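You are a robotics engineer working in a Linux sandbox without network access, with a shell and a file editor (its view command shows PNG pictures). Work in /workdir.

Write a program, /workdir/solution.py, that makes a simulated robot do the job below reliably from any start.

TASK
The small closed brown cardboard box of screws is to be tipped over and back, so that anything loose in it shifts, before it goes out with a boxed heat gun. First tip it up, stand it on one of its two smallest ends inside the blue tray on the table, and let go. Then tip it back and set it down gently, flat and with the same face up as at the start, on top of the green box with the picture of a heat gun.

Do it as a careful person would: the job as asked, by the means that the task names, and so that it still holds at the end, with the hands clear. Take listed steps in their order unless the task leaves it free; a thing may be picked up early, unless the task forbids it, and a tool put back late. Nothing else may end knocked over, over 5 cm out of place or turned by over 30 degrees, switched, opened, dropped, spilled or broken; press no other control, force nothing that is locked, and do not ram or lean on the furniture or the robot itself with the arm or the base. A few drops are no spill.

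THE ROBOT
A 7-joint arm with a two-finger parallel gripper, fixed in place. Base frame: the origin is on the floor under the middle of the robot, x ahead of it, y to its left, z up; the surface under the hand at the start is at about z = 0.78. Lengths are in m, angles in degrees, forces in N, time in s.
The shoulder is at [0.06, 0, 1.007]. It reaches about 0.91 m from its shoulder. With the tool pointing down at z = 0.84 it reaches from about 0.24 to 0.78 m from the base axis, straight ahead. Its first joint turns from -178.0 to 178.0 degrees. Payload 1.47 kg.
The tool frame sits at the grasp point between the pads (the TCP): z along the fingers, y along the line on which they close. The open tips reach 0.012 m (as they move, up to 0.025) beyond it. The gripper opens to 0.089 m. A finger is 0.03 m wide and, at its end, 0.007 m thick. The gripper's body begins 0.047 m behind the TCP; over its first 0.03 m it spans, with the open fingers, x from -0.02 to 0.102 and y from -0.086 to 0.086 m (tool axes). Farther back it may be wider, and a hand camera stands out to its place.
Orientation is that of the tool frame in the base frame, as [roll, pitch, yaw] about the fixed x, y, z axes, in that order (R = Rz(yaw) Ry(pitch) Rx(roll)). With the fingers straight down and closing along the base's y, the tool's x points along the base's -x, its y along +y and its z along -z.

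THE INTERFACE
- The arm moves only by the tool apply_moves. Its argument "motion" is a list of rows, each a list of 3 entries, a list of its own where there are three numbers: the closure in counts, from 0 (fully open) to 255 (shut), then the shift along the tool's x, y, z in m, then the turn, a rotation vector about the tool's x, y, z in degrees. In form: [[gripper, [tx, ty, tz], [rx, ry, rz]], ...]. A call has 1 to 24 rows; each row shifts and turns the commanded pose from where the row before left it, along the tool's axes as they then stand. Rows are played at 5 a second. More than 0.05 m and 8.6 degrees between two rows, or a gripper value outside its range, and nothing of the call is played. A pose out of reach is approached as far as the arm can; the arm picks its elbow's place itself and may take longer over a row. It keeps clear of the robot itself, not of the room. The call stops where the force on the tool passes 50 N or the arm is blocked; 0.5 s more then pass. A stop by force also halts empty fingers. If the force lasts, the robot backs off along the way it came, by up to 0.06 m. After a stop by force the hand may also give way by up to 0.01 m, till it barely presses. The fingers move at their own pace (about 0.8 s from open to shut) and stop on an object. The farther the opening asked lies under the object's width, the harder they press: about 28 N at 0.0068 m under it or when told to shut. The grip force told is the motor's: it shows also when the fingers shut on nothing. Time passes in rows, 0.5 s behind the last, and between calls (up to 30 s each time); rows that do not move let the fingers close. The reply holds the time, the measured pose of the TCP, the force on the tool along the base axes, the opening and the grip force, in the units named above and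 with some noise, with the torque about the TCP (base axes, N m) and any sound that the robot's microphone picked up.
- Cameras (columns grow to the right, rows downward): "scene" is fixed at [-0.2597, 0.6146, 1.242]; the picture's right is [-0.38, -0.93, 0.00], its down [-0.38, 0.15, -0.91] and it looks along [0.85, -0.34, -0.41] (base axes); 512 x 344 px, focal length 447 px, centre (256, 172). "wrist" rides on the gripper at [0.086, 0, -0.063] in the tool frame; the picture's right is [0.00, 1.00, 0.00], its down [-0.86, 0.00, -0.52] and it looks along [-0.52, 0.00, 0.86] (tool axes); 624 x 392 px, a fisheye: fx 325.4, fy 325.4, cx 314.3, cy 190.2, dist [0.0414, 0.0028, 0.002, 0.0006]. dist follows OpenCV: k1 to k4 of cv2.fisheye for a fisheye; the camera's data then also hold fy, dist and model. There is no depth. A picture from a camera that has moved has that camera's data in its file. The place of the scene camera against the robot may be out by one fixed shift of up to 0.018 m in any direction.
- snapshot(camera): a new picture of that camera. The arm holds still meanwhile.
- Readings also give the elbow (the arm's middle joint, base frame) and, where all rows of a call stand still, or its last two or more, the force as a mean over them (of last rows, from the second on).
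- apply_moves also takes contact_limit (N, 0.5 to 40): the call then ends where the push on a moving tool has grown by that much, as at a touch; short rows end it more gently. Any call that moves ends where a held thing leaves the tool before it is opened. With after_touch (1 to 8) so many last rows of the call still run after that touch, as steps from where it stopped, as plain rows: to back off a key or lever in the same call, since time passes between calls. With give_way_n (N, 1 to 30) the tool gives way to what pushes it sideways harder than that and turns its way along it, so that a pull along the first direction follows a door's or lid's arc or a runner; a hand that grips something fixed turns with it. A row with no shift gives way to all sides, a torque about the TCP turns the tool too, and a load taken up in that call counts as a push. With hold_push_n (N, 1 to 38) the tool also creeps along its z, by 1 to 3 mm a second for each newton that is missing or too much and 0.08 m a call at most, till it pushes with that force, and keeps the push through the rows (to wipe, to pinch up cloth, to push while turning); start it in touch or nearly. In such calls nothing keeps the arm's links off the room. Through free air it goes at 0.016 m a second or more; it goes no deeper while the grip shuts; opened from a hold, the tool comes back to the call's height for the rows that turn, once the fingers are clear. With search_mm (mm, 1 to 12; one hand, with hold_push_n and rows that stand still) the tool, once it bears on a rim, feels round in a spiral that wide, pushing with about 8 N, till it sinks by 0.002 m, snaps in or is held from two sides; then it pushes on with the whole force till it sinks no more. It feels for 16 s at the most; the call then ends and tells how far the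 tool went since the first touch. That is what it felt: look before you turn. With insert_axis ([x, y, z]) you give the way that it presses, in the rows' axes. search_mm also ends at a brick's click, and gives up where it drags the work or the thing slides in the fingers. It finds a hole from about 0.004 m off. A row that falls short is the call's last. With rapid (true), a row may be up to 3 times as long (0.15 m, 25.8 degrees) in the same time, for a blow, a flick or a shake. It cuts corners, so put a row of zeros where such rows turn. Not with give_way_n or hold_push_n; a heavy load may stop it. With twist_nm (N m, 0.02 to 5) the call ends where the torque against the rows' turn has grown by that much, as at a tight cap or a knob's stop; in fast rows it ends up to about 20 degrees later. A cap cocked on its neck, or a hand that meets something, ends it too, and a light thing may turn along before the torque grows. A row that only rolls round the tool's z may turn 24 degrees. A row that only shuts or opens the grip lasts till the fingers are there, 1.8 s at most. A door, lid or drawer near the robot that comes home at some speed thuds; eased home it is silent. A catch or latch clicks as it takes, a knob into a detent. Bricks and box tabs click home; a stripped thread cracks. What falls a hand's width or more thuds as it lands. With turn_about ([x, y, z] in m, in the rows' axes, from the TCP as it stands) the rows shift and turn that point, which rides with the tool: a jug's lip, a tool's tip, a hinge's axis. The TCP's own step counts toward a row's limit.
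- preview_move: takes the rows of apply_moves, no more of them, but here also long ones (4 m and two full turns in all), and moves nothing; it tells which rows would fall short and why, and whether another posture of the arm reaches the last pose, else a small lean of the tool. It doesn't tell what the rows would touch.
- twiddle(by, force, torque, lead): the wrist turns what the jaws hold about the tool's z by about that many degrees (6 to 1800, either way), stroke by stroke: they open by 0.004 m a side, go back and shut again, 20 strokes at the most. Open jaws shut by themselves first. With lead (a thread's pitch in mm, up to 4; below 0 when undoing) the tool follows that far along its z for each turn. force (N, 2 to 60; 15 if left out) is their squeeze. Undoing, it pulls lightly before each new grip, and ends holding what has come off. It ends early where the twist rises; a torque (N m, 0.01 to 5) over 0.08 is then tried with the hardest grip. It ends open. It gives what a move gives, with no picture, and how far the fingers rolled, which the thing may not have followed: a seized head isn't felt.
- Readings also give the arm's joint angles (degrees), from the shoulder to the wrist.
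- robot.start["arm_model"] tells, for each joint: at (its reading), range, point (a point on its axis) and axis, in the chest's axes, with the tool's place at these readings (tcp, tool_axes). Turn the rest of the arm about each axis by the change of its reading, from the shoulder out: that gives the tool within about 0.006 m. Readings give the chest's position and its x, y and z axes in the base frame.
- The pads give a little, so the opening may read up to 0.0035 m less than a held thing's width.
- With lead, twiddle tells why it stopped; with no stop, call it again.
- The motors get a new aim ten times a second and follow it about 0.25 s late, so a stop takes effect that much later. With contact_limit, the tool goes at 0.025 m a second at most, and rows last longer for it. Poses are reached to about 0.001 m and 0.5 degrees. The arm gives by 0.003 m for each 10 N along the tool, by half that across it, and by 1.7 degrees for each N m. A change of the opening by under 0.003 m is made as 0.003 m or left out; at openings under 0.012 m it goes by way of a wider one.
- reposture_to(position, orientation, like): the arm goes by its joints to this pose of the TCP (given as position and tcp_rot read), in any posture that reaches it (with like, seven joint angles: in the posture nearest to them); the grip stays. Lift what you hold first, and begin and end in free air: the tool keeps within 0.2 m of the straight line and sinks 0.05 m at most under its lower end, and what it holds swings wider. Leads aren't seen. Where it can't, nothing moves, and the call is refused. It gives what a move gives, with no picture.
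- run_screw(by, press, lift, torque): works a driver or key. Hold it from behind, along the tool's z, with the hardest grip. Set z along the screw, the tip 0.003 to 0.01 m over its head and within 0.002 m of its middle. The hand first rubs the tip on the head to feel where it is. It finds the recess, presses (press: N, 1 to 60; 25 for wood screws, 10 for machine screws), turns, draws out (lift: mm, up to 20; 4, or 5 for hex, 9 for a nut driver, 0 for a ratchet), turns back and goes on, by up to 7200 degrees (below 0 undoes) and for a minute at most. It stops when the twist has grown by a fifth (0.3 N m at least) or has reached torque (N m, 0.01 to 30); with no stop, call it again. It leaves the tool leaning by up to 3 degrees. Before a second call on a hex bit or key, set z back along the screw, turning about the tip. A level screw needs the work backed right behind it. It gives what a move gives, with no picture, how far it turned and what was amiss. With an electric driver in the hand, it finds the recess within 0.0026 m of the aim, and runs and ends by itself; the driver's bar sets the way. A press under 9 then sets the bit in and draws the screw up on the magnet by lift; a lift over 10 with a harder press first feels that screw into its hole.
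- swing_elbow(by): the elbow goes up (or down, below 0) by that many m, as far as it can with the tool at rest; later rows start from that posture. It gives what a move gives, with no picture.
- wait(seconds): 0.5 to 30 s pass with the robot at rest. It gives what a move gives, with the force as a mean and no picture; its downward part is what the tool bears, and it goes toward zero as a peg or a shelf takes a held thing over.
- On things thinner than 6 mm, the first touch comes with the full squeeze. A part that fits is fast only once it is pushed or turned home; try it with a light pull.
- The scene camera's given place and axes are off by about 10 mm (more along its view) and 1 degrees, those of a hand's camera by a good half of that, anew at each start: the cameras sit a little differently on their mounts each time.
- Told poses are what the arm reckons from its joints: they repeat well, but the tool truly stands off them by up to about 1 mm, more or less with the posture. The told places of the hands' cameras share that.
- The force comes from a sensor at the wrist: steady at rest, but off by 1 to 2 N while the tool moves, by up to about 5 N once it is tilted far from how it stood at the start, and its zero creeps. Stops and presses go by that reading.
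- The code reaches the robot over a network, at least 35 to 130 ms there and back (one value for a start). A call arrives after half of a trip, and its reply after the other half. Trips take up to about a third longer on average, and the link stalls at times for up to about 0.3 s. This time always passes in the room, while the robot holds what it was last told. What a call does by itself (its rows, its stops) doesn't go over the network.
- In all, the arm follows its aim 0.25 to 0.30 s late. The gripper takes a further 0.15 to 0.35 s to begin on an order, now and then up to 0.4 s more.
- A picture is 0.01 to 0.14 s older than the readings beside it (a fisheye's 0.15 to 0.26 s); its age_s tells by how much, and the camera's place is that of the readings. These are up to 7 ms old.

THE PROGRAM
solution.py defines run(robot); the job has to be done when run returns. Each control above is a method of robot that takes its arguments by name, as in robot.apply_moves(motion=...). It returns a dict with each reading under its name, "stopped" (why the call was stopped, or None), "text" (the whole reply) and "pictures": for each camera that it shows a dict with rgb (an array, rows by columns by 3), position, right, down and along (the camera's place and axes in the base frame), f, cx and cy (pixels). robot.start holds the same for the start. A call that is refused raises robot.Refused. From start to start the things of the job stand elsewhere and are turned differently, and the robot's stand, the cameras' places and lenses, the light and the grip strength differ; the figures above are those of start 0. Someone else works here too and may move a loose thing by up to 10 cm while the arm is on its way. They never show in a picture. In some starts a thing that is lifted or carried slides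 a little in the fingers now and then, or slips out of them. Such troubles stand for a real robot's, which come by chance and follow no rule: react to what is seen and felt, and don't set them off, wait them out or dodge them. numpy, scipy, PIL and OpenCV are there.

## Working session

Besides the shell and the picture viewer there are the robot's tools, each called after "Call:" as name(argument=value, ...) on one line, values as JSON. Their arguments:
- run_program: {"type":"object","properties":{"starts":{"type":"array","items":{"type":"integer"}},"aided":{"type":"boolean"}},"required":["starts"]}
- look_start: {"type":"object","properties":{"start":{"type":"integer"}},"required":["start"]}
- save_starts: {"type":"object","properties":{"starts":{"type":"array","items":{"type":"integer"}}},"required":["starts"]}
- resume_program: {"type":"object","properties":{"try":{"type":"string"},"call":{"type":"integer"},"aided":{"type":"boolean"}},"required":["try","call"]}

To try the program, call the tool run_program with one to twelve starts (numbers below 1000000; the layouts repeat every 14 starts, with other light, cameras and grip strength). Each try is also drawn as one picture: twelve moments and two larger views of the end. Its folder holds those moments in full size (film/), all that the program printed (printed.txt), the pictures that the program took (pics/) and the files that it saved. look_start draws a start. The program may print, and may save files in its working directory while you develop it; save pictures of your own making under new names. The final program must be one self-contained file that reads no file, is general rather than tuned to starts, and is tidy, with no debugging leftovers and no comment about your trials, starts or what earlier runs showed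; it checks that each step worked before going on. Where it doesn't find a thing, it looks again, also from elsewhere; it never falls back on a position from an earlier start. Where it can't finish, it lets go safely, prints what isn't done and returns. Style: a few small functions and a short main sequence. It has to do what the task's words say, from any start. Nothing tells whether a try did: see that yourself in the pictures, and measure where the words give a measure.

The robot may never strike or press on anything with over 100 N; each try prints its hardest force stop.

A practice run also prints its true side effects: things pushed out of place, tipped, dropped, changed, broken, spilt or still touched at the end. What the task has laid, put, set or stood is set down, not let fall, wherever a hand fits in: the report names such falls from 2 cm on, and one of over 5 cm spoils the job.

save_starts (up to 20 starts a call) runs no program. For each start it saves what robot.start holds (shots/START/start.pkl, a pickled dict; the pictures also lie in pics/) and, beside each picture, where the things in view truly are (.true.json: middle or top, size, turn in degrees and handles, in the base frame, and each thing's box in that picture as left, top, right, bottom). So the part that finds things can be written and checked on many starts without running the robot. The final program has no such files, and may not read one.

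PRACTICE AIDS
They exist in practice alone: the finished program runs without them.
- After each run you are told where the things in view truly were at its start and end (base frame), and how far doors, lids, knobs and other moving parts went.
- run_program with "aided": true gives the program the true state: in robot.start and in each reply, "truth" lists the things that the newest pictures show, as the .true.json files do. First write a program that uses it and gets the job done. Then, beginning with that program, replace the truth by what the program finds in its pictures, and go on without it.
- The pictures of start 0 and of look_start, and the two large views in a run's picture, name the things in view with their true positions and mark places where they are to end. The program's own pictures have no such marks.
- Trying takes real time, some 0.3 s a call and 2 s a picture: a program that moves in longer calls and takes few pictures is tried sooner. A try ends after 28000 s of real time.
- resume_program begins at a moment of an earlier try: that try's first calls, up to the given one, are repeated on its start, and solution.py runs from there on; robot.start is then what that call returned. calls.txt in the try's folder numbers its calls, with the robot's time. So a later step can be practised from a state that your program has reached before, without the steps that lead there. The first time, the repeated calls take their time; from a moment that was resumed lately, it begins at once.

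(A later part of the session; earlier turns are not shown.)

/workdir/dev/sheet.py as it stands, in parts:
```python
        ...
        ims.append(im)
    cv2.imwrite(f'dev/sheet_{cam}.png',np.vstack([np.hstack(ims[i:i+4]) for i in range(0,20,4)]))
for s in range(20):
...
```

View /workdir/dev/v.png

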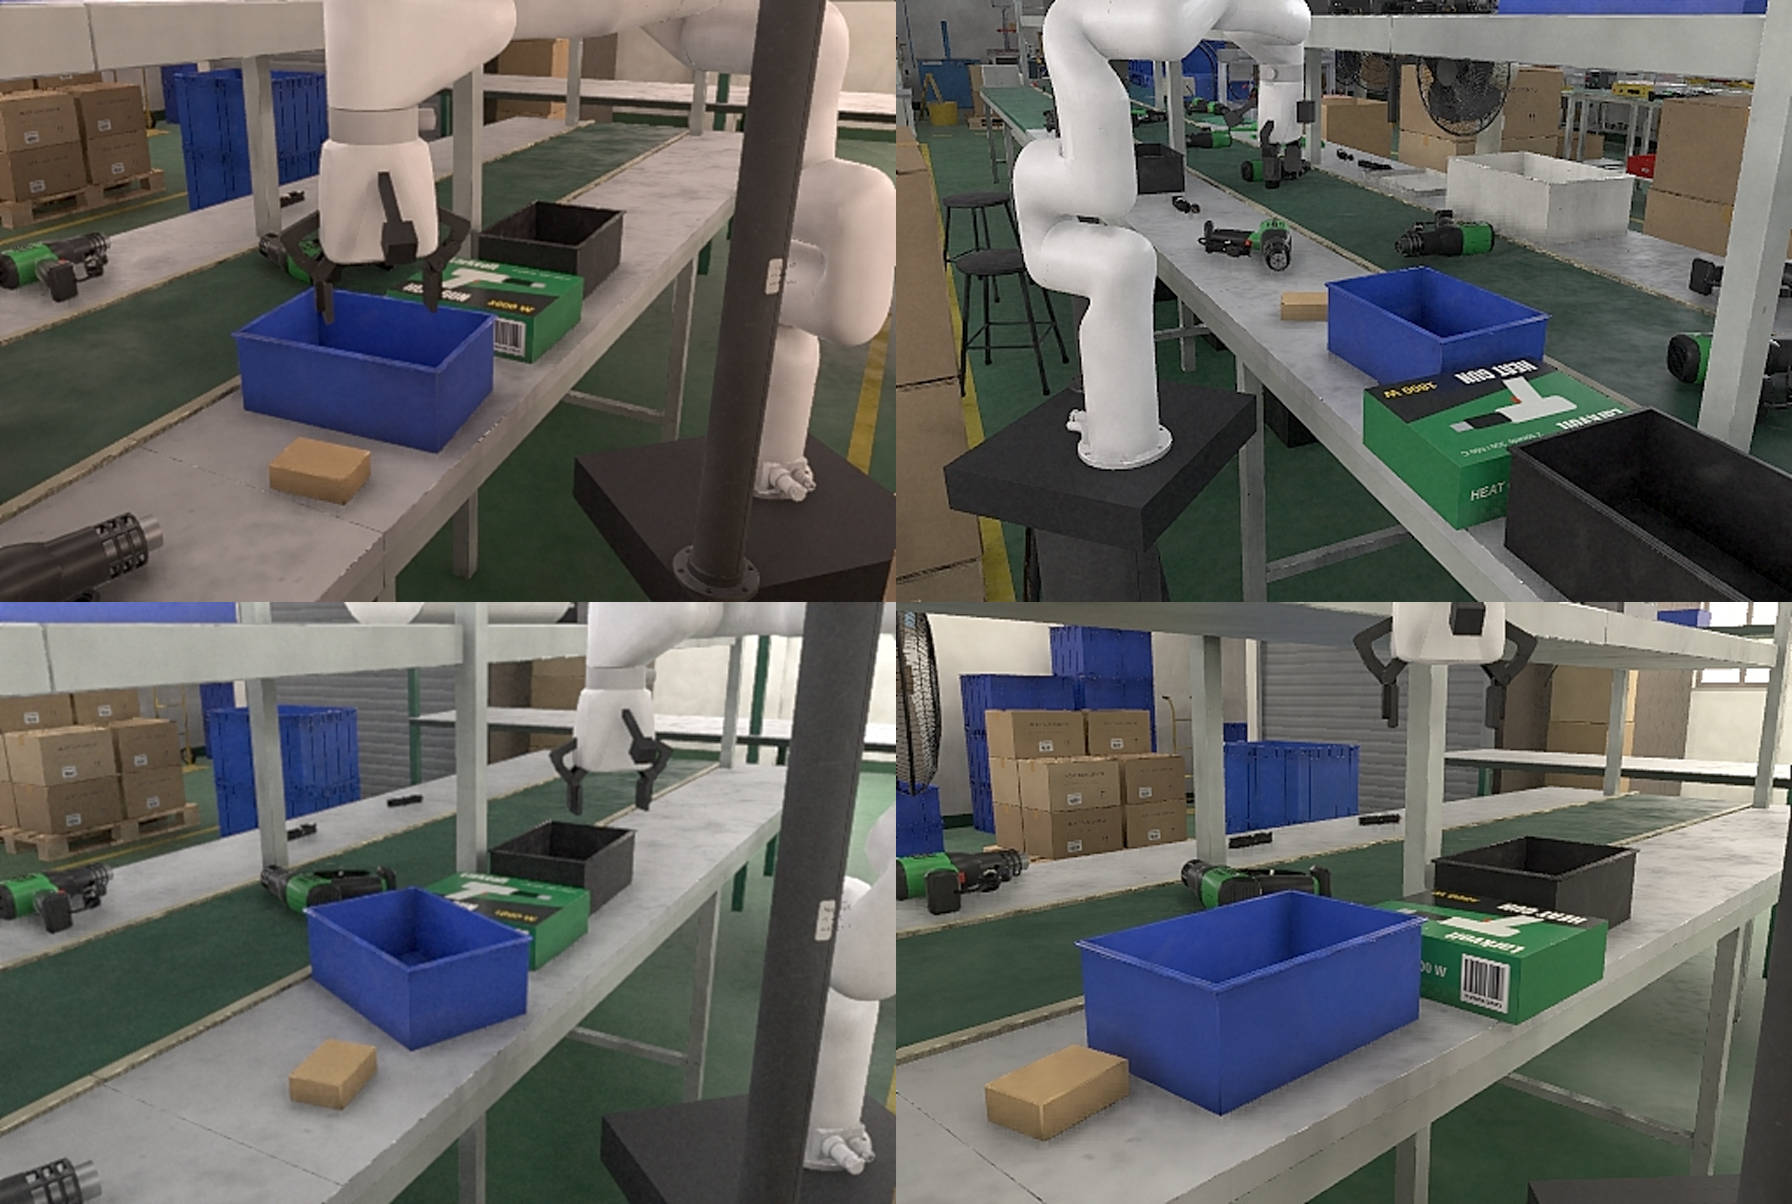

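```bash
cd /workdir; cat > dev/geo.py <<'E'
import pickle, numpy as np, cv2
def load(s): return pickle.load(open(f'shots/{s}/start.pkl','rb'))
def ray(p,u,v):
    d=p['along']+p['right']*(u-p['cx'])/p['f']+p['down']*(v-p['cy'])/p['f']; return p['position'],d
def onz(p,u,v,z):
    o,d=ray(p,u,v); return o+d*(z-o[2])/d[2]
n=np.array([.7071,.7071,0]); t=np.array([.7071,-.7071,0])
def onn(p,u,v,c):
    o,d=ray(p,u,v); return o+d*(c-o@n)/(d@n)
p=load(17)['pictures']['scene']; k=1.75
for nm,(u,v) in dict(far=(100,1080),far2=(300,975),near=(430,1150),near2=(640,915)).items():
    P=onz(p,u/k,(v-602)/k,.78); print(17,nm,P.round(3),'n',P@n,'t',P@t)
for c in (.8,.83):
  for nm,(u,v) in dict(postL=(458,800),postR=(486,800),shelf_lo=(50,697),shelf_hi=(50,625),shelf_lo2=(450,665)).items():
    P=onn(p,u/k,(v-602)/k,c); print(17,nm,P.round(3),'n',P@n,'t',P@t)
p=load(8)['pictures']['scene']
for nm,(u,v) in dict(post=(1720,452),near=(1320,440),far=(1570,375)).items():
    P=onz(p,(u-896)/k,v/k,.78); print(8,nm,P.round(3),'n',P@n,'t',P@t)
# rectified tops
ims=[]
for s in (17,18,4,0,8,11):
    p=load(s)['pictures']['scene']
    X,Y=np.meshgrid(np.arange(-.3,1.1,.0025),np.arange(1.1,-.3,-.0025))
    P=np.stack([X,Y,0*X+.78],-1)-p['position']
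    z=P@p['along']; u=p['cx']+p['f']*(P@p['right'])/z; v=p['cy']+p['f']*(P@p['down'])/z
    u[z<0]=-5
    im=cv2.remap(p['rgb'][:,:,::-1],u.astype('f4'),v.astype('f4'),1)
    for g in np.arange(-.2,1.1,.2):
        a=int((g+.3)/.0025); cv2.line(im,(a,0),(a,560),(0,255,255) if abs(g)<.01 else (90,90,90)); b=int((1.1-g)/.0025); cv2.line(im,(0,b),(560,b),(0,255,255) if abs(g)<.01 else (90,90,90))
    cv2.putText(im,str(s),(5,20),0,.7,(0,255,255),2); ims.append(im)
cv2.imwrite('dev/v.png',np.vstack([np.hstack(ims[:3]),np.hstack(ims[3:])]))
E
python3 dev/geo.py
```

```text
17 far [0.299 0.809 0.78 ] n 0.7830314431230837 t -0.36086596708997726
17 far2 [0.558 0.554 0.78 ] n 0.7863207021565574 t 0.002325245260105915
17 near [0.071 0.452 0.78 ] n 0.37000376331870427 t -0.2691979068964949
17 near2 [ 0.691 -0.084  0.78 ] n 0.42907513516847745 t 0.5480842809565207
17 postL [0.92  0.211 0.966] n 0.8 t 0.5014765308332458
17 postR [1.001 0.13  0.946] n 0.7999999999999998 t 0.6156736715568494
17 shelf_lo [0.326 0.806 1.226] n 0.7999999999999999 t -0.33917418262480886
17 shelf_hi [0.335 0.797 1.298] n 0.8000000000000002 t -0.32683957001420993
17 shelf_lo2 [0.899 0.233 1.225] n 0.7999999999999999 t 0.4708308567991038
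17 postL [0.977 0.197 0.954] n 0.83 t 0.5514773532243581
17 postR [1.061 0.113 0.933] n 0.83 t 0.6697976292331483
17 shelf_lo [0.361 0.813 1.223] n 0.8299999999999998 t -0.31952540405207397
17 shelf_hi [0.37  0.804 1.298] n 0.83 t -0.3067454451205285
17 shelf_lo2 [0.954 0.219 1.222] n 0.8299999999999997 t 0.5197252043770303
8 post [0.829 0.176 0.78 ] n 0.7108804331359131 t 0.4613897804550324
8 near [0.336 0.049 0.78 ] n 0.27188955322491465 t 0.20270425060757716
8 far [0.632 0.37  0.78 ] n 0.7084863234547282 t 0.18568973660029955
```

View /workdir/dev/v.png

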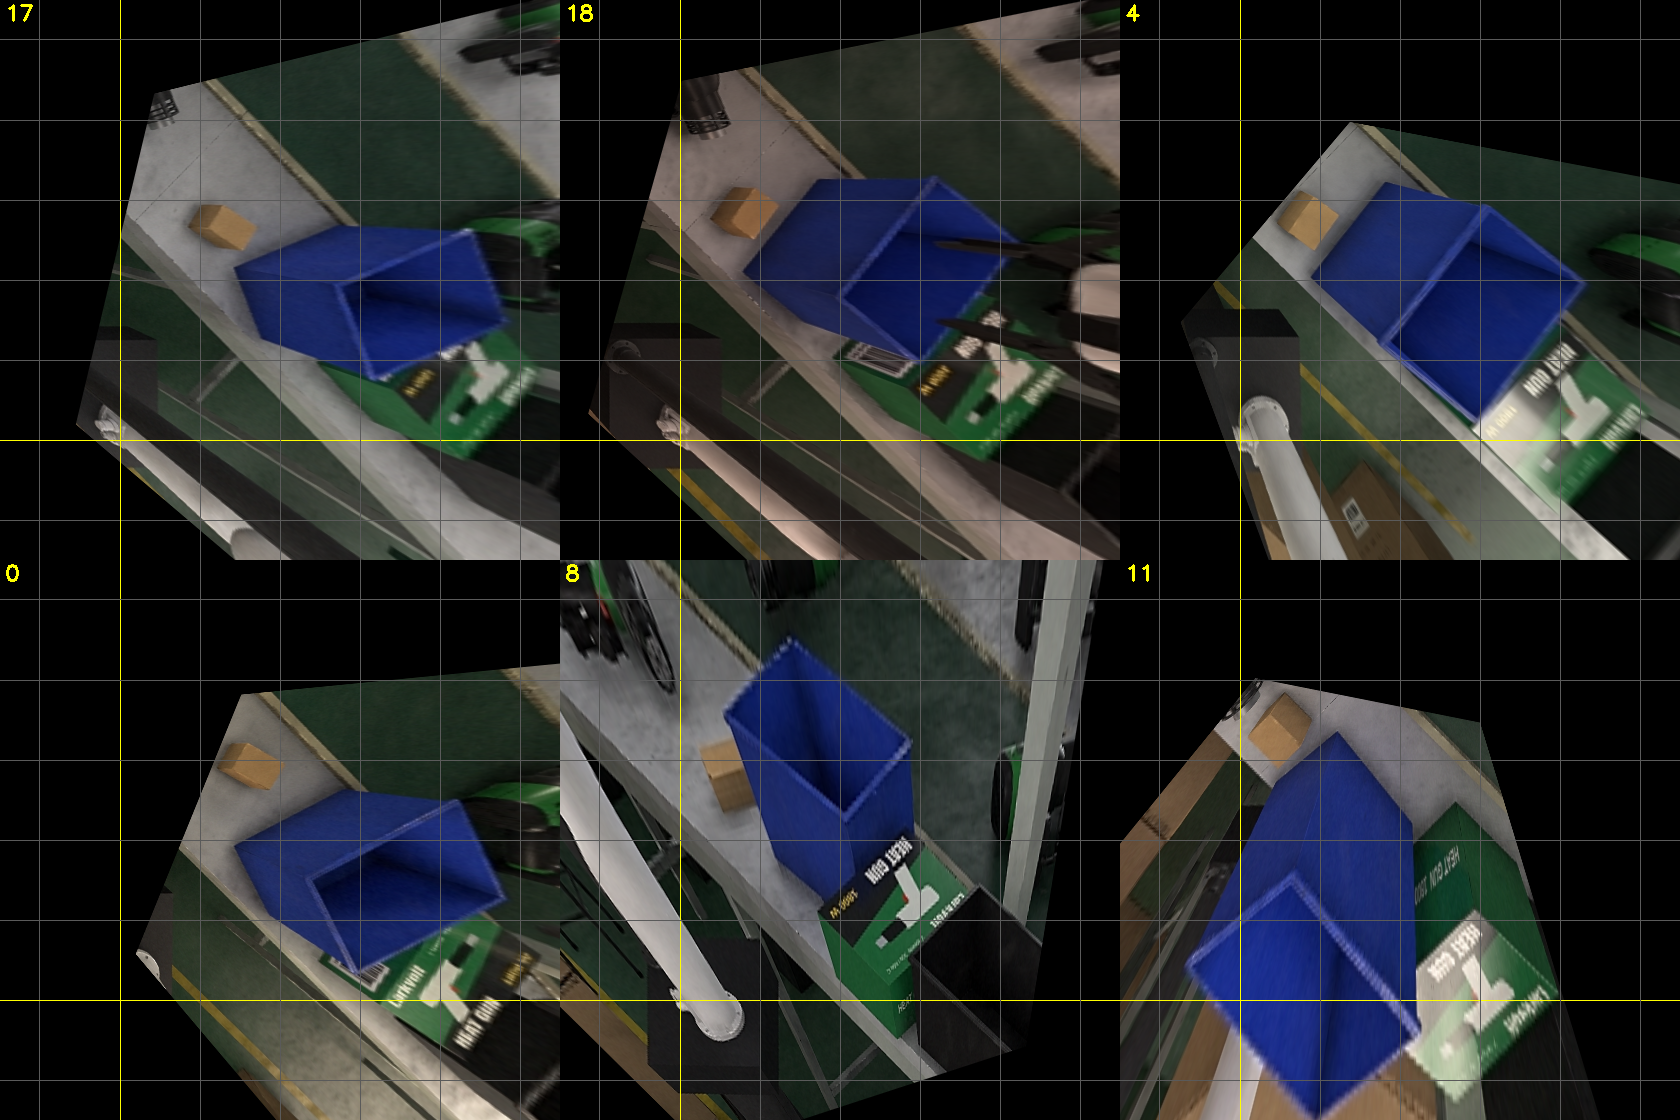

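```bash
cd /workdir; cat > solution.py <<'E'
import numpy as np, pickle, inspect
from scipy.spatial.transform import Rotation as Rot
def pose(r): return np.array(r['position']), Rot.from_euler('xyz', r['tcp_rot'], degrees=True).as_matrix()
def frame(head, tilt):
    # camera side towards heading; tilt>0 swings the fingers towards heading
    return (Rot.from_euler('z',head,degrees=True)*Rot.from_euler('y',-tilt,degrees=True)*Rot.from_euler('x',180,degrees=True)).as_matrix()
log=[]
def run(robot):
    st={'r':robot.start}
    def go(p,R,g=0,**kw):
        p0,R0=pose(st['r']); rv=Rot.from_matrix(R0.T@R).as_rotvec()
        n=int(max(np.linalg.norm(p-p0)/.03,np.degrees(np.linalg.norm(rv))/7,1))+1
        rows=[];Rc=R0
        for i in range(n):
            rows.append([g,(Rc.T@(p-p0)/n).tolist(),np.degrees(rv/n).tolist()]); Rc=Rc@Rot.from_rotvec(rv/n).as_matrix()
        for i in range(0,n,24):
            if not log: print('PREVIEW',robot.preview_move(motion=rows[:24]))
            r=robot.apply_moves(motion=rows[i:i+24],**kw); st['r']=r; log.append(r)
            print(n,r['time_s'],r['position'],np.round(p,4),r['tcp_rot'],r['joint angles'],r['contact_force'],r['finger_gap'],r['finger_force'],r['stopped'],list(r.get('pictures',{})))
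        return r
    def snap(c):
        r=robot.snapshot(camera=c); log.append(r); return r
    T={t['name']:t for t in robot.start['truth'] if 'centre' in t}
    b=np.array(T['small screw box']['centre']); yaw=T['small screw box']['yaw']
    print(dir(robot))
    go(np.array([.3,.35,1.05]),frame(110,0))
    print(st['r']['text'])
    go(np.array([.3,.35,1.05]),frame(45,0))
    r=snap('wrist'); print({k:v for k,v in r.items() if k!='pictures'})
    go(np.array([.3,.35,1.05]),frame(45,30)); snap('wrist')
    h=yaw+90
    R=frame(h,45); g=b+np.array([0,0,.011])-.022*np.array([np.cos(np.radians(h)),np.sin(np.radians(h)),0])
    go(g+[0,0,.2],frame(h,20)); snap('wrist')
    go(g-R[:,2]*.12,R); snap('wrist'); snap('scene')
    go(g-R[:,2]*.05,R); snap('wrist')
    go(g,R,contact_limit=8); snap('wrist'); snap('scene')
    go(g,R,g=70); r=robot.wait(seconds=1); print(r['text'])
    go(g+[0,0,.02],R,g=70);r=robot.wait(seconds=1); print(r['text']); snap('wrist')
    go(g+[0,0,.2],R,g=70); snap('scene')
    go(g+[0,0,.2],frame(h,0),g=70); snap('scene');r=robot.wait(seconds=1); print(r['text'])
    go(g+[0,0,.2],frame(h,-45),g=70); snap('scene'); snap('wrist');r=robot.wait(seconds=1); print(r['text'])
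    pickle.dump(log,open('log.pkl','wb'))
E
```

```text
(no output)
```

Call:
run_program(starts=[5], aided=true)

```text
start 5: the program ran to its end; ended at 36 s after 30 calls; force stops 0; side effects: line block is still touched; picture: runs/003_start5/film.png
truly, at the start (base frame, m): small screw box middle [0.207, 0.47, 0.797], turned 178.0 degrees; parts tray top [0.395, 0.26, 0.784], turned -97.0 degrees; sample heat gun box middle [0.675, -0.009, 0.82], turned -140.0 degrees; parts tray middle [0.395, 0.26, 0.84], turned -97.0 degrees
truly, at the end (base frame, m): small screw box middle [0.209, 0.504, 0.986], turned 177.0 degrees; sample heat gun box middle [0.675, -0.009, 0.82], turned -140.0 degrees; parts tray middle [0.395, 0.26, 0.84], turned -97.0 degrees; heat gun middle [-0.082, 0.755, 0.816], turned -65.0 degrees
92.1] [69.5, 63.3, 17.2, 50.3, -20.0, 113.1, 175.7] [-0.3, 0.8, -0.7] 0.0889 0.1 None []
2 21.7 [0.2072, 0.4921, 0.8089] [0.2078 0.492  0.808 ] [179.7, -45.0, -91.7] [69.5, 63.5, 17.2, 49.8, -19.9, 113.5, 175.3] [0.2, 0.8, 0.9] 0.0692 9.4 None []
time_s: 23.3
position: [0.2071, 0.4921, 0.809]
tcp_rot: [179.7, -45.0, -91.7]
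contact_force: [0.0, 0.4, 0.7]
mean force: [-0.01, 0.47, 0.7]
ft_torque: [0.03, 0.01, 0.0]
finger_gap: 0.0688
finger_force: 12.8
joint angles: [69.5, 63.5, 17.2, 49.8, -19.8, 113.5, 175.3]
elbow: [0.1452, 0.272, 1.0929]
chest position: [0.0001, 0.0002, 1.0067]
chest axes: [[1.0, 0.0, 0.0], [0.0, 1.0, 0.0], [0.0, 0.0, 1.0]]
2 24.4 [0.2088, 0.4919, 0.8274] [0.2078 0.492  0.828 ] [179.7, -45.0, -91.8] [69.6, 62.3, 17.0, 48.9, -19.6, 115.5, 174.8] [-0.1, 0.2, 0.0] 0.0688 13.1 None []
time_s: 26.0
position: [0.2088, 0.4921, 0.8274]
tcp_rot: [179.7, -45.0, -91.7]
contact_force: [-0.3, 0.5, -0.3]
mean force: [-0.23, 0.45, -0.37]
ft_torque: [0.0, -0.06, 0.03]
finger_gap: 0.0688
finger_force: 13.2
joint angles: [69.7, 62.3, 17.0, 48.8, -19.6, 115.5, 174.8]
elbow: [0.1441, 0.2711, 1.0992]
chest position: [0.0001, 0.0002, 1.0067]
chest axes: [[1.0, 0.0, 0.0], [0.0, 1.0, 0.0], [0.0, 0.0, 1.0]]
7 27.8 [0.2069, 0.491, 0.9412] [0.2078 0.492  1.008 ] [-179.5, -45.2, -92.0] [75.8, 66.4, 11.6, 21.5, -19.6, 137.0, 167.9] [0.0, 0.5, -0.2] 0.0688 13.3 None []
7 30.2 [0.2084, 0.4914, 1.0081] [0.2078 0.492  1.008 ] [179.8, 0.1, -92.3] [61.2, 7.2, 12.6, 101.7, -1.4, 71.2, 166.5] [0.0, 0.1, -0.2] 0.0688 13.0 None []
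time_s: 31.9
position: [0.2083, 0.4916, 1.008]
tcp_rot: [179.8, 0.1, -92.3]
contact_force: [0.0, 0.1, -0.1]
mean force: [0.02, 0.13, -0.19]
ft_torque: [0.0, 0.0, -0.02]
finger_gap: 0.0688
finger_force: 12.5
joint angles: [61.3, 7.3, 12.6, 101.6, -1.5, 71.3, 166.5]
elbow: [0.0921, 0.083, 1.291]
chest position: [0.0001, 0.0002, 1.0067]
chest axes: [[1.0, 0.0, 0.0], [0.0, 1.0, 0.0], [0.0, 0.0, 1.0]]
7 33.9 [0.2082, 0.4922, 1.0078] [0.2078 0.492  1.008 ] [179.9, 45.0, -92.4] [72.4, -13.2, 3.0, 141.1, 51.1, 12.0, 121.1] [-0.2, -0.6, 0.0] 0.0688 12.5 None []
time_s: 36.0
position: [0.208, 0.4926, 1.008]
tcp_rot: [179.9, 45.0, -92.3]
contact_force: [-0.1, -0.5, 0.1]
mean force: [-0.08, -0.52, 0.08]
ft_torque: [0.0, 0.02, -0.01]
finger_gap: 0.0688
finger_force: 12.2
joint angles: [72.3, -13.1, 3.1, 141.0, 51.0, 12.1, 121.3]
elbow: [0.053, -0.0141, 1.304]
chest position: [0.0001, 0.0002, 1.0067]
chest axes: [[1.0, 0.0, 0.0], [0.0, 1.0, 0.0], [0.0, 0.0, 1.0]]
```

```bash
cd /workdir/runs/003_start5; ls . pics film; head -c 4500 printed.txt; echo; cat calls.txt | cut -c1-150 | head -8
```

```text
.:
calls.txt
film
film.png
log.pkl
pics
printed.txt
solution.py

film:
00_0s.png
01_6s.png
02_12s.png
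03_14s.png
04_20s.png
05_21s.png
06_21s.png
07_26s.png
08_28s.png
09_30s.png
10_34s.png
11_36s.png

pics:
000_scene.json
000_scene.png
000_wrist.json
000_wrist.png
005_wrist.json
005_wrist.png
007_wrist.json
007_wrist.png
010_wrist.json
010_wrist.png
012_wrist.json
012_wrist.png
013_scene.json
013_scene.png
015_wrist.json
015_wrist.png
018_wrist.json
018_wrist.png
019_scene.json
019_scene.png
025_wrist.json
025_wrist.png
027_scene.json
027_scene.png
029_scene.json
029_scene.png
032_scene.json
032_scene.png
033_wrist.json
033_wrist.png
['Refused', '__class__', '__delattr__', '__dict__', '__dir__', '__doc__', '__eq__', '__firstlineno__', '__format__', '__ge__', '__getattr__', '__getattribute__', '__getstate__', '__gt__', '__hash__', '__init__', '__init_subclass__', '__le__', '__lt__', '__module__', '__ne__', '__new__', '__reduce__', '__reduce_ex__', '__repr__', '__setattr__', '__sizeof__', '__static_attributes__', '__str__', '__subclasshook__', '__weakref__', '_answer', '_n', 'start']
PREVIEW {'stopped': None, 'text': 'every row is in reach', 'every row is in reach': '', 'truth': [{'name': 'small screw box', 'centre': [0.207, 0.47, 0.797], 'size': [0.07, 0.1, 0.035], 'yaw': 178.0, 'tilt': 0, 'foot_top_z': [0.78, 0.815]}, {'name': 'parts tray', 'top': [0.395, 0.26, 0.784], 'size': [0.288, 0.188], 'yaw': -97.0}, {'name': 'sample heat gun box', 'centre': [0.675, -0.009, 0.82], 'size': [0.27, 0.22, 0.08], 'yaw': -140.0, 'tilt': 0, 'foot_top_z': [0.78, 0.86]}, {'name': 'parts tray', 'centre': [0.395, 0.26, 0.84], 'size': [0.3, 0.2, 0.12], 'yaw': -97.0, 'tilt': 0, 'foot_top_z': [0.78, 0.9]}], 'pictures': {}}
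11 2.9 [0.2995, 0.3507, 1.0499] [0.3  0.35 1.05] [179.8, 0.0, 110.1] [66.4, -10.9, -9.7, 114.8, -2.0, 75.8, -52.7] [0.0, 0.1, 0.5] 0.0889 0.0 None []
time_s: 2.9
position: [0.2995, 0.3507, 1.0499]
tcp_rot: [179.8, 0.0, 110.1]
contact_force: [0.0, 0.1, 0.5]
ft_torque: [0.0, -0.01, 0.0]
finger_gap: 0.0889
finger_force: 0.0
joint angles: [66.4, -10.9, -9.7, 114.8, -2.0, 75.8, -52.7]
elbow: [0.0661, -0.0079, 1.3042]
joints allow a turn about the tool's z of: [230.0, -120.0]
chest position: [0.0001, 0.0002, 1.0067]
chest axes: [[1.0, 0.0, 0.0], [0.0, 1.0, 0.0], [0.0, 0.0, 1.0]]
10 5.6 [0.3006, 0.3495, 1.0497] [0.3  0.35 1.05] [-179.9, 0.0, 45.1] [59.3, -10.7, -3.5, 114.8, -0.6, 75.9, 10.9] [-0.2, 0.0, 0.1] 0.0889 0.0 None []
{'stopped': None, 'text': 'taken', 'taken': '', 'truth': [{'name': 'small screw box', 'centre': [0.207, 0.47, 0.797], 'size': [0.07, 0.1, 0.035], 'yaw': 178.0, 'tilt': 0, 'foot_top_z': [0.78, 0.815]}, {'name': 'parts tray', 'top': [0.395, 0.26, 0.784], 'size': [0.288, 0.188], 'yaw': -97.0}, {'name': 'sample heat gun box', 'centre': [0.675, -0.009, 0.82], 'size': [0.27, 0.22, 0.08], 'yaw': -140.0, 'tilt': 0, 'foot_top_z': [0.78, 0.86]}, {'name': 'parts tray', 'centre': [0.395, 0.26, 0.84], 'size': [0.3, 0.2, 0.12], 'yaw': -97.0, 'tilt': 0, 'foot_top_z': [0.78, 0.9]}]}
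5 7.3 [0.2989, 0.3499, 1.0506] [0.3  0.35 1.05] [-179.8, -29.9, 44.8] [60.2, -31.8, -1.9, 143.5, -11.9, 39.5, 20.6] [-0.2, -0.2, 0.2] 0.0889 0.1 None []
20 12.1 [0.2083, 0.4922, 1.0074] [0.2078 0.492  1.008 ] [180.0, -20.4, -92.0] [54.6, 28.6, 29.6, 73.5, -15.6, 101.6, 175.3] [-0.3, 0.3, 0.3] 0.0889 0.1 None []
5 13.6 [0.2104, 0.5346, 0.9489] [0.2107 0.5768 0.8929] [-179.8, -32.5, -92.4] [74.3, 64.9, 17.4, 19.6, -21.2, 128.4, 170.3] [0.5, 0.6, -0.1] 0.0889 0.0 None []
4 14.8 [0.2085, 0.53, 0.9218] [0.209  0.5273 0.8434] [-179.8, -35.7, -92.2] [75.1, 65.4, 11.8, 23.8, -16.7, 126.5, 170.0] [-0.1, 0.1, 0.0] 0.0889 0.0 None []
4 20.4 [0.2073, 0.492, 0.8078] [0.2078 0.492  0.808 ] [-179.8, -44.9, -92.1] [69.5, 63.3, 17.2, 50.3, -20.0, 113.1, 175.7] [-0.3, 0.8, -0.7] 0.0889 0.1 None []
2 21.7 [0.2072, 0.4921, 0.8089] [0.2078 0.492  0.808 ] [179.7, -45.0, -91.7] [69.5, 63.5, 17.2, 49.8, -19.9, 113.5, 175.3] [0.2, 0.8, 0.9] 0.0692 9.4 None []
time_s: 23.3
position: [0.2071, 0.4921, 0.809]
tcp_rot: [179.7, -45.0, -91.7]
contact_force: [0.0, 0.4, 0.7]
mean force: [-0.01, 0.47, 0.7]
ft_torque: [0.03, 0.01, 0.0]
finger_gap: 0.0688
finger_force: 12.8
joint angles: [69.5, 63.5, 17.2, 49.8, -19.8, 113.5, 175.3]
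elbow: [0.1452, 0.272, 1.0929]
chest position: [0.0001, 0.0002, 1.0067]
chest axes: [[1.0, 0.0, 0.0], [0.0, 1.0, 0.0], [0.0, 0.0, 1.0]]
2 24.4 [0.2088, 0.4919, 0.8274] [0.2078 0.492  0.828 ] [179.7, -45.0, -91.8] [69.6, 62.3, 17.0, 48.9, -19.6, 115.5, 174.8] [-0.1, 0.2, 0.0] 0.0688 13.1 None []
time_s: 26.0
position: [0.2088, 0.4921, 0.8274]
tcp_rot: [179.7, -45.0, -91.7]
contact_force: [-0.3, 0.5, -0.3]
mean force: [-0.23, 0.45, -0.37]
ft_torque: [0.0, -0.06, 0.03]
finger_gap: 0.0688
finger_force: 13.2
joint angles: [69.7, 62.3, 17.0, 48.8, -19.6, 115.5, 174.8]
elbow: [0.1441, 0.2711, 1.0992]
chest position: [0.0001, 0.0002, 1.0067]
chest axes: [[1.0, 0.0, 0.0], [0.0, 1.0, 0.0], [0.0, 0.0, 1.0]]
7 27.8 [0.2069, 0.491, 0.9412] [0.2078 0.492  1.008 ] [-179.5, -45.2, -92.0] [75.8, 66.4, 11.6, 21.5, -19.6, 137.0, 167.9] [0.0, 0.5, -0.2] 0.0688 13.3 None []
7 30.2 [0.2084, 0.4914, 1.0
1 0.1 s preview_move
2 2.9 s apply_moves
3 5.6 s apply_moves
4 5.7 s snapshot
5 7.3 s apply_moves
6 7.4 s snapshot
7 12.1 s apply_moves
8 12.2 s snapshot
```

View /workdir/runs/003_start5/film.png

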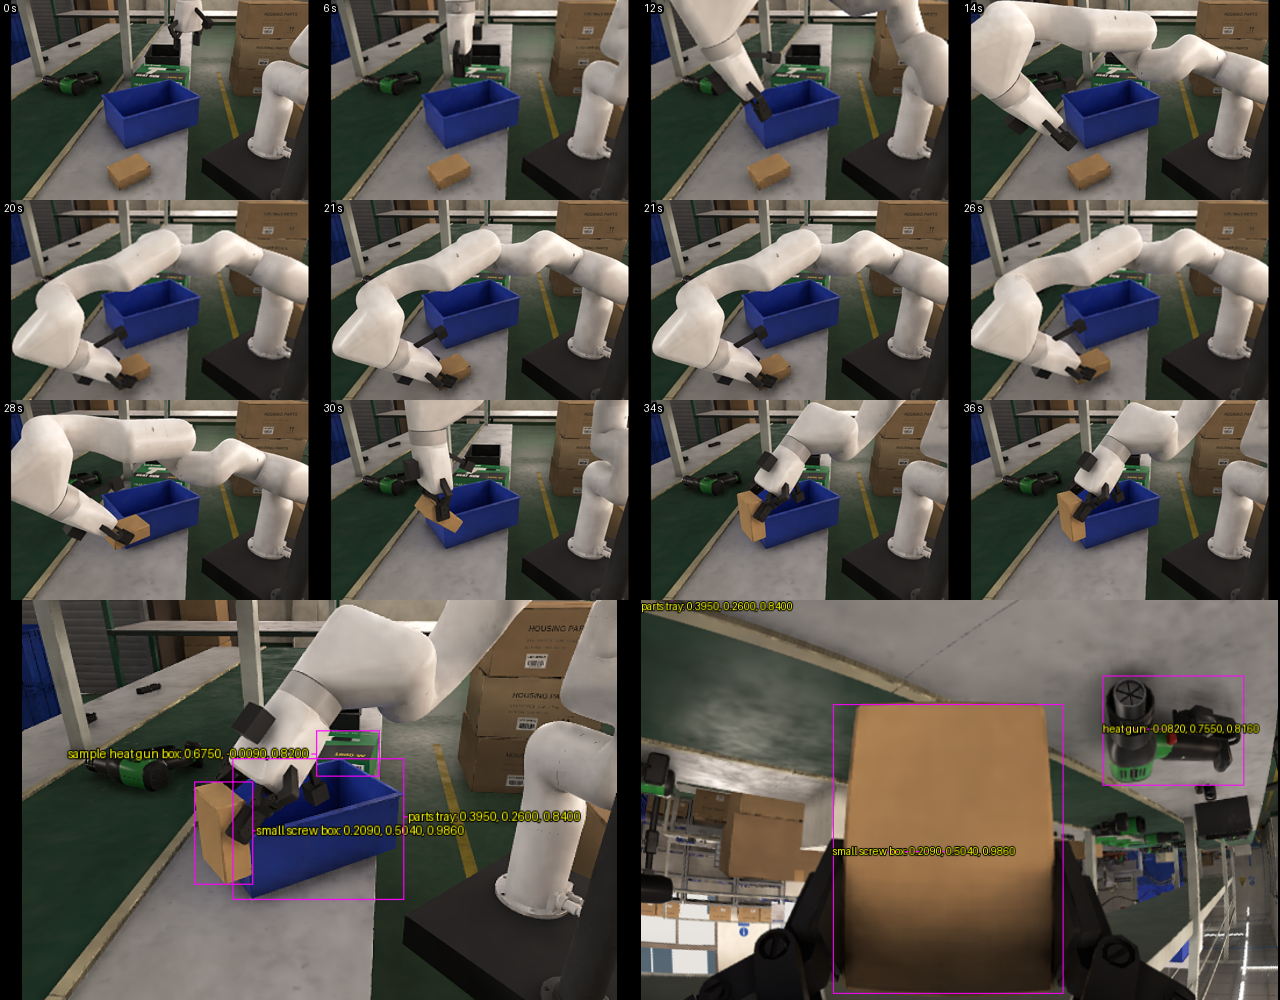

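```bash
cd /workdir/runs/003_start5/pics; python3 -c "
import cv2,numpy as np
ims=[cv2.imread(f'{s}_wrist.png') for s in ('005','007','010','015','018','025')]
a=np.vstack([np.hstack(ims[:3]),np.hstack(ims[3:])])
c=[cv2.resize(cv2.imread(f)[y:y+200,x:x+208],None,fx=3,fy=3,interpolation=cv2.INTER_CUBIC) for f,x,y in (('032_scene.png',130,60),('029_scene.png',120,30),('019_scene.png',30,140))]
cv2.imwrite('/workdir/dev/v.png',np.vstack([a,np.hstack(c)]))"
```

```text
(no output)
```

View /workdir/dev/v.png

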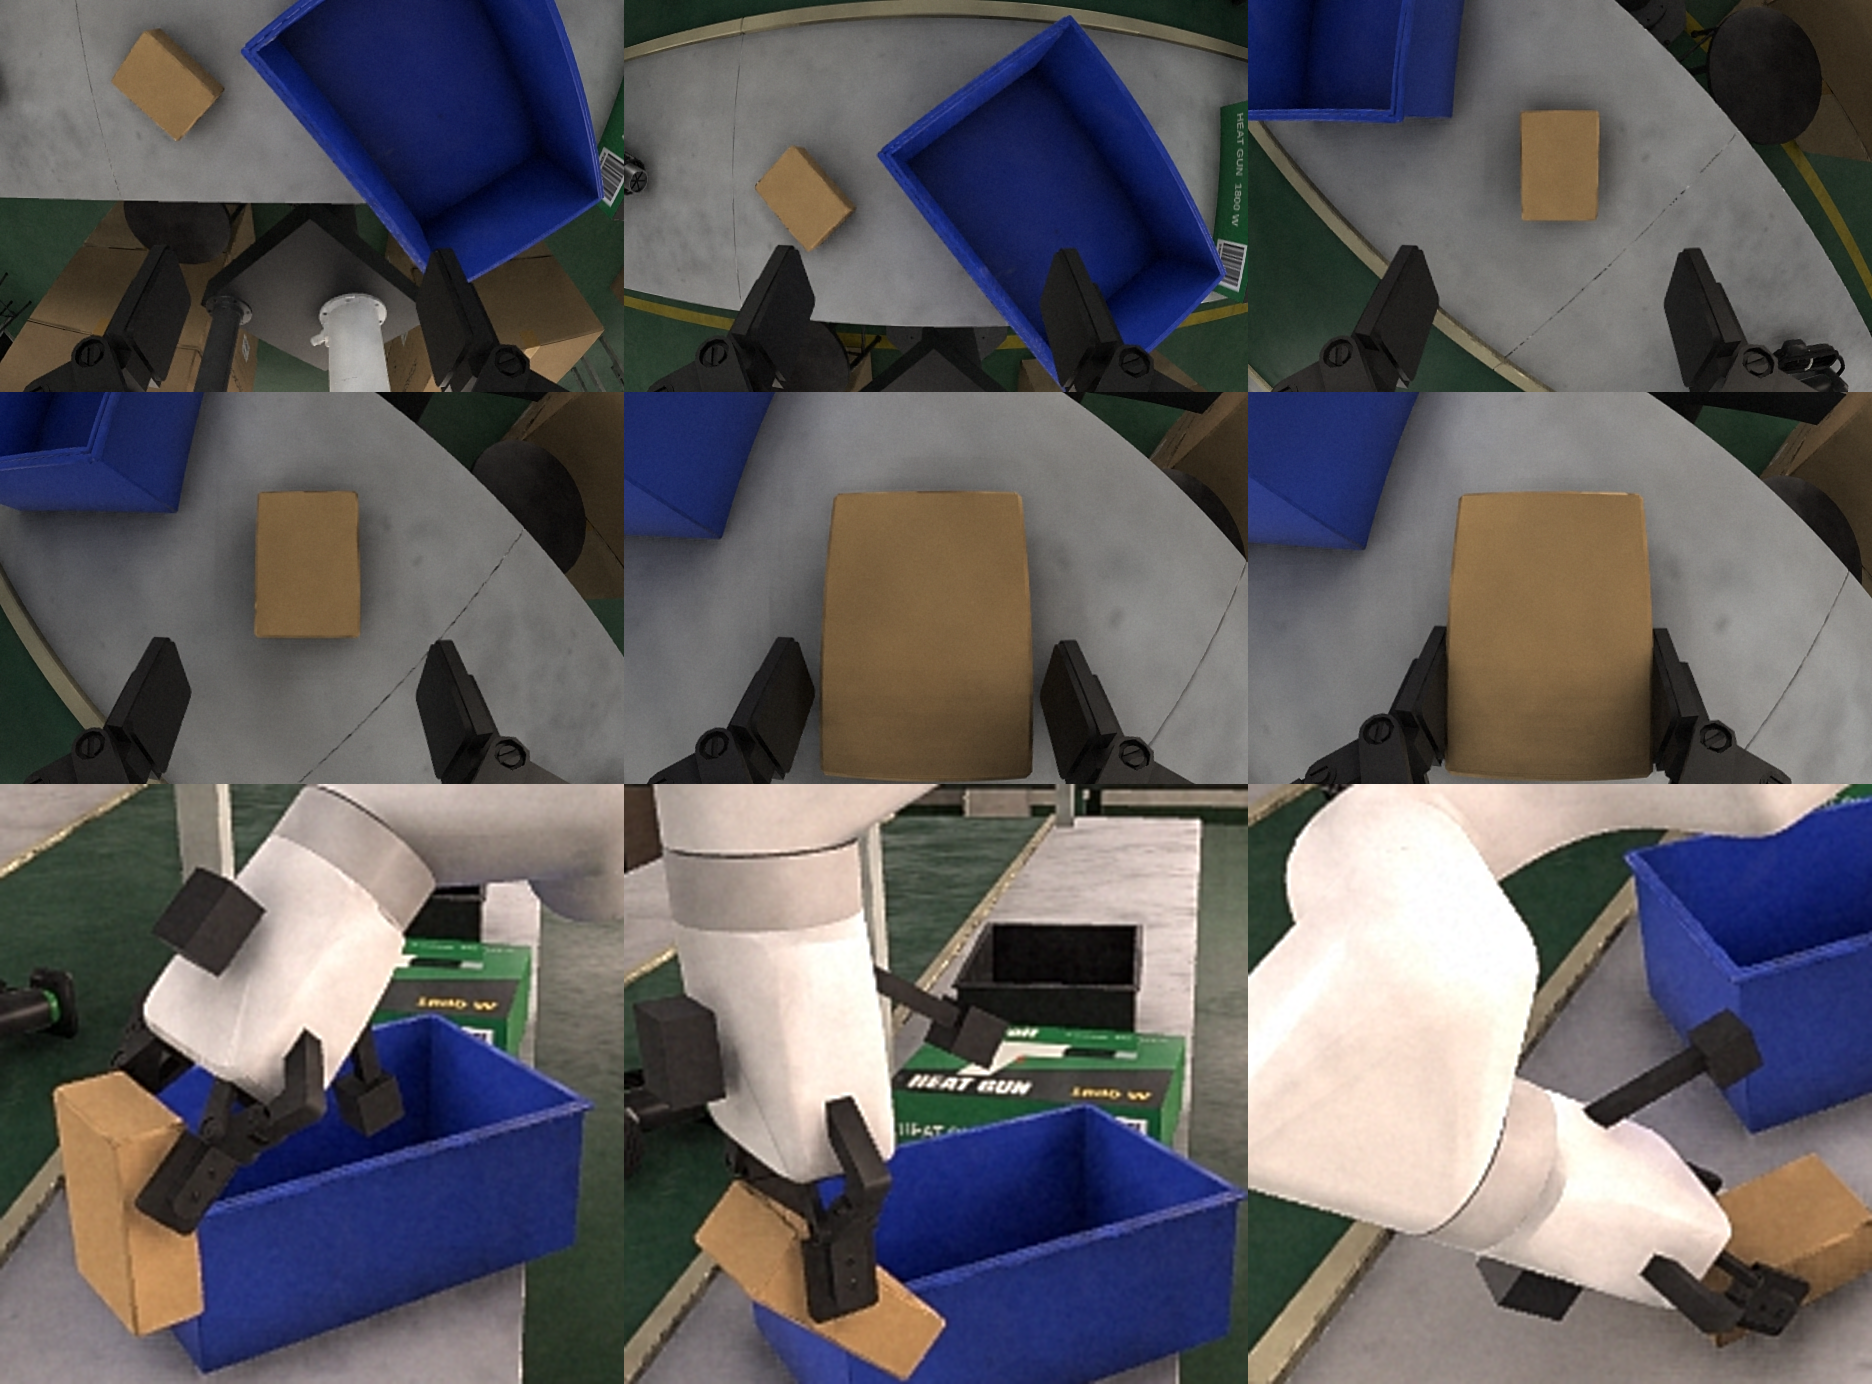

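Call:
save_starts(starts=[20,21,22,23,24,25,26,27,28,29,30,31,32,33,34,35,36,37,38,39])

```text
shots/20: start.pkl, pics/000_scene.true.json, pics/000_wrist.true.json
shots/21: start.pkl, pics/000_scene.true.json, pics/000_wrist.true.json
shots/22: start.pkl, pics/000_scene.true.json, pics/000_wrist.true.json
shots/23: start.pkl, pics/000_scene.true.json, pics/000_wrist.true.json
shots/24: start.pkl, pics/000_scene.true.json, pics/000_wrist.true.json
shots/25: start.pkl, pics/000_scene.true.json, pics/000_wrist.true.json
shots/26: start.pkl, pics/000_scene.true.json, pics/000_wrist.true.json
shots/27: start.pkl, pics/000_scene.true.json, pics/000_wrist.true.json
shots/28: start.pkl, pics/000_scene.true.json, pics/000_wrist.true.json
shots/29: start.pkl, pics/000_scene.true.json, pics/000_wrist.true.json
shots/30: start.pkl, pics/000_scene.true.json, pics/000_wrist.true.json
shots/31: start.pkl, pics/000_scene.true.json, pics/000_wrist.true.json
shots/32: start.pkl, pics/000_scene.true.json, pics/000_wrist.true.json
shots/33: start.pkl, pics/000_scene.true.json, pics/000_wrist.true.json
shots/34: start.pkl, pics/000_scene.true.json, pics/000_wrist.true.json
shots/35: start.pkl, pics/000_scene.true.json, pics/000_wrist.true.json
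shots/36: start.pkl, pics/000_scene.true.json, pics/000_wrist.true.json
shots/37: start.pkl, pics/000_scene.true.json, pics/000_wrist.true.json
shots/38: start.pkl, pics/000_scene.true.json, pics/000_wrist.true.json
shots/39: start.pkl, pics/000_scene.true.json, pics/000_wrist.true.json
```

Call:
save_starts(starts=[40,41,42,43,44,45,46,47,48,49,50,51,52,53,54,55,56,57,58,59])

```text
shots/40: start.pkl, pics/000_scene.true.json, pics/000_wrist.true.json
shots/41: start.pkl, pics/000_scene.true.json, pics/000_wrist.true.json
shots/42: start.pkl, pics/000_scene.true.json, pics/000_wrist.true.json
shots/43: start.pkl, pics/000_scene.true.json, pics/000_wrist.true.json
shots/44: start.pkl, pics/000_scene.true.json, pics/000_wrist.true.json
shots/45: start.pkl, pics/000_scene.true.json, pics/000_wrist.true.json
shots/46: start.pkl, pics/000_scene.true.json, pics/000_wrist.true.json
shots/47: start.pkl, pics/000_scene.true.json, pics/000_wrist.true.json
shots/48: start.pkl, pics/000_scene.true.json, pics/000_wrist.true.json
shots/49: start.pkl, pics/000_scene.true.json, pics/000_wrist.true.json
shots/50: start.pkl, pics/000_scene.true.json, pics/000_wrist.true.json
shots/51: start.pkl, pics/000_scene.true.json, pics/000_wrist.true.json
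shots/52: start.pkl, pics/000_scene.true.json, pics/000_wrist.true.json
shots/53: start.pkl, pics/000_scene.true.json, pics/000_wrist.true.json
shots/54: start.pkl, pics/000_scene.true.json, pics/000_wrist.true.json
shots/55: start.pkl, pics/000_scene.true.json, pics/000_wrist.true.json
shots/56: start.pkl, pics/000_scene.true.json, pics/000_wrist.true.json
shots/57: start.pkl, pics/000_scene.true.json, pics/000_wrist.true.json
shots/58: start.pkl, pics/000_scene.true.json, pics/000_wrist.true.json
shots/59: start.pkl, pics/000_scene.true.json, pics/000_wrist.true.json
```

```bash
cd /workdir; cat > dev/truth.py <<'E'
import pickle, json, glob, numpy as np
def shot(s): return pickle.load(open(f'/workdir/shots/{s}/start.pkl','rb'))
_c={}
def layout(s):
    s%=14
    if s in _c: return _c[s]
    out={}
    for k in range(s,60,14):
        for f in glob.glob(f'/workdir/shots/{k}/pics/*.true.json'):
            for t in json.load(open(f))['things']:
                if t['name']=='small screw box': out['box']=(np.array(t['centre']),t['yaw'])
                if t['name']=='sample heat gun box': out['gun']=(np.array(t['centre']),t['yaw'])
                if t['name']=='heat gun': out['hg']=(np.array(t['centre']),t['yaw'])
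    for k in range(s,60,14):
        for f in glob.glob(f'/workdir/shots/{k}/pics/*.true.json'):
            for t in json.load(open(f))['things']:
                if t['name']=='parts tray':
                    c=np.array(t.get('centre') or t['top'])
                    if c[1]>out['gun'][0][1]: c[2]=.84; out['tray']=(c,t['yaw'])
                    else: out['bin']=(c,t['yaw'])
    _c[s]=out; return out
E
cat > dev/col.py <<'E'
import sys; sys.path.insert(0,'/workdir/dev')
from truth import *
import cv2
from scipy.spatial.transform import Rotation as Rot
for s in range(14): print(s,{k:(v[0][:2].tolist(),v[1]) for k,v in layout(s).items()})
def proj(p,P):
    c=(P-p['position'])@np.array([p['right'],p['down'],p['along']]).T
    if 'dist' in p:
        r=np.hypot(c[:,0],c[:,1]); th=np.arctan2(r,c[:,2]); d=th*(1+sum(k*th**(2*i+2) for i,k in enumerate(p['dist'])))
        return np.c_[p['cx']+p['f']*d*c[:,0]/r,p['cy']+p['f']*d*c[:,1]/r]
    return np.c_[p['cx']+p['f']*c[:,0]/c[:,2],p['cy']+p['f']*c[:,1]/c[:,2]]
for cam in ('scene','wrist'):
    ims=[]
    for s in range(20,60):
        p=shot(s)['pictures'][cam]; im=p['rgb'][:,:,::-1]
        im=cv2.resize(im,(240,160),interpolation=cv2.INTER_AREA); cv2.putText(im,str(s),(3,14),0,.5,(0,255,255),1); ims.append(im)
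    cv2.imwrite(f'dev/sheet_{cam}.png',np.vstack([np.hstack(ims[i:i+8]) for i in range(0,40,8)]))
cv2.imwrite('dev/v.png',np.vstack([cv2.imread('dev/sheet_scene.png'),cv2.imread('dev/sheet_wrist.png')]))
E
python3 dev/col.py
```

```text
0 {'box': ([0.291, 0.565], 61.0), 'gun': ([0.66, 0.123], 56.0), 'tray': ([0.455, 0.348], -152.0)}
1 {'box': ([0.378, 0.542], 6.0), 'gun': ([0.75, 0.014], -135.0), 'tray': ([0.47, 0.264], -99.0)}
2 {'box': ([0.211, 0.414], -77.0), 'gun': ([0.605, -0.01], 43.0), 'tray': ([0.442, 0.203], 60.0)}
3 {'box': ([0.246, 0.533], 57.0), 'gun': ([0.695, 0.2], -135.0), 'tray': ([0.481, 0.39], 22.0)}
4 {'box': ([0.133, 0.561], -37.0), 'gun': ([0.549, 0.215], -135.0), 'hg': ([-0.082, 0.826], -65.0), 'tray': ([0.327, 0.463], -129.0), 'bin': ([0.761, 0.003], -43.0)}
5 {'box': ([0.207, 0.47], 178.0), 'gun': ([0.675, -0.009], -140.0), 'tray': ([0.395, 0.26], -97.0), 'bin': ([0.892, -0.199], -43.0)}
6 {'box': ([0.126, 0.694], -135.0), 'gun': ([0.529, 0.306], -135.0), 'tray': ([0.352, 0.547], -61.0), 'bin': ([0.741, 0.093], -43.0)}
7 {'box': ([0.088, 0.591], -135.0), 'gun': ([0.491, 0.202], -135.0), 'tray': ([0.228, 0.414], -107.0), 'bin': ([0.703, -0.01], -43.0)}
8 {'box': ([0.144, 0.499], -71.0), 'gun': ([0.562, 0.067], -135.0), 'tray': ([0.416, 0.327], -39.0)}
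9 {'box': ([0.228, 0.438], -137.0), 'gun': ([0.692, 0.072], -135.0), 'tray': ([0.543, 0.34], -39.0)}
10 {'box': ([0.38, 0.548], 73.0), 'gun': ([0.693, 0.035], 48.0), 'tray': ([0.433, 0.248], -136.0)}
11 {'box': ([0.125, 0.695], -135.0), 'gun': ([0.528, 0.306], -135.0), 'tray': ([0.265, 0.477], -51.0), 'bin': ([0.74, 0.094], -43.0)}
12 {'box': ([0.239, 0.615], 57.0), 'gun': ([0.578, 0.177], 44.0), 'tray': ([0.392, 0.443], -44.0), 'bin': ([0.816, 0.019], -43.0)}
13 {'box': ([0.196, 0.554], -66.0), 'gun': ([0.568, 0.196], -135.0), 'tray': ([0.341, 0.371], -151.0)}
```

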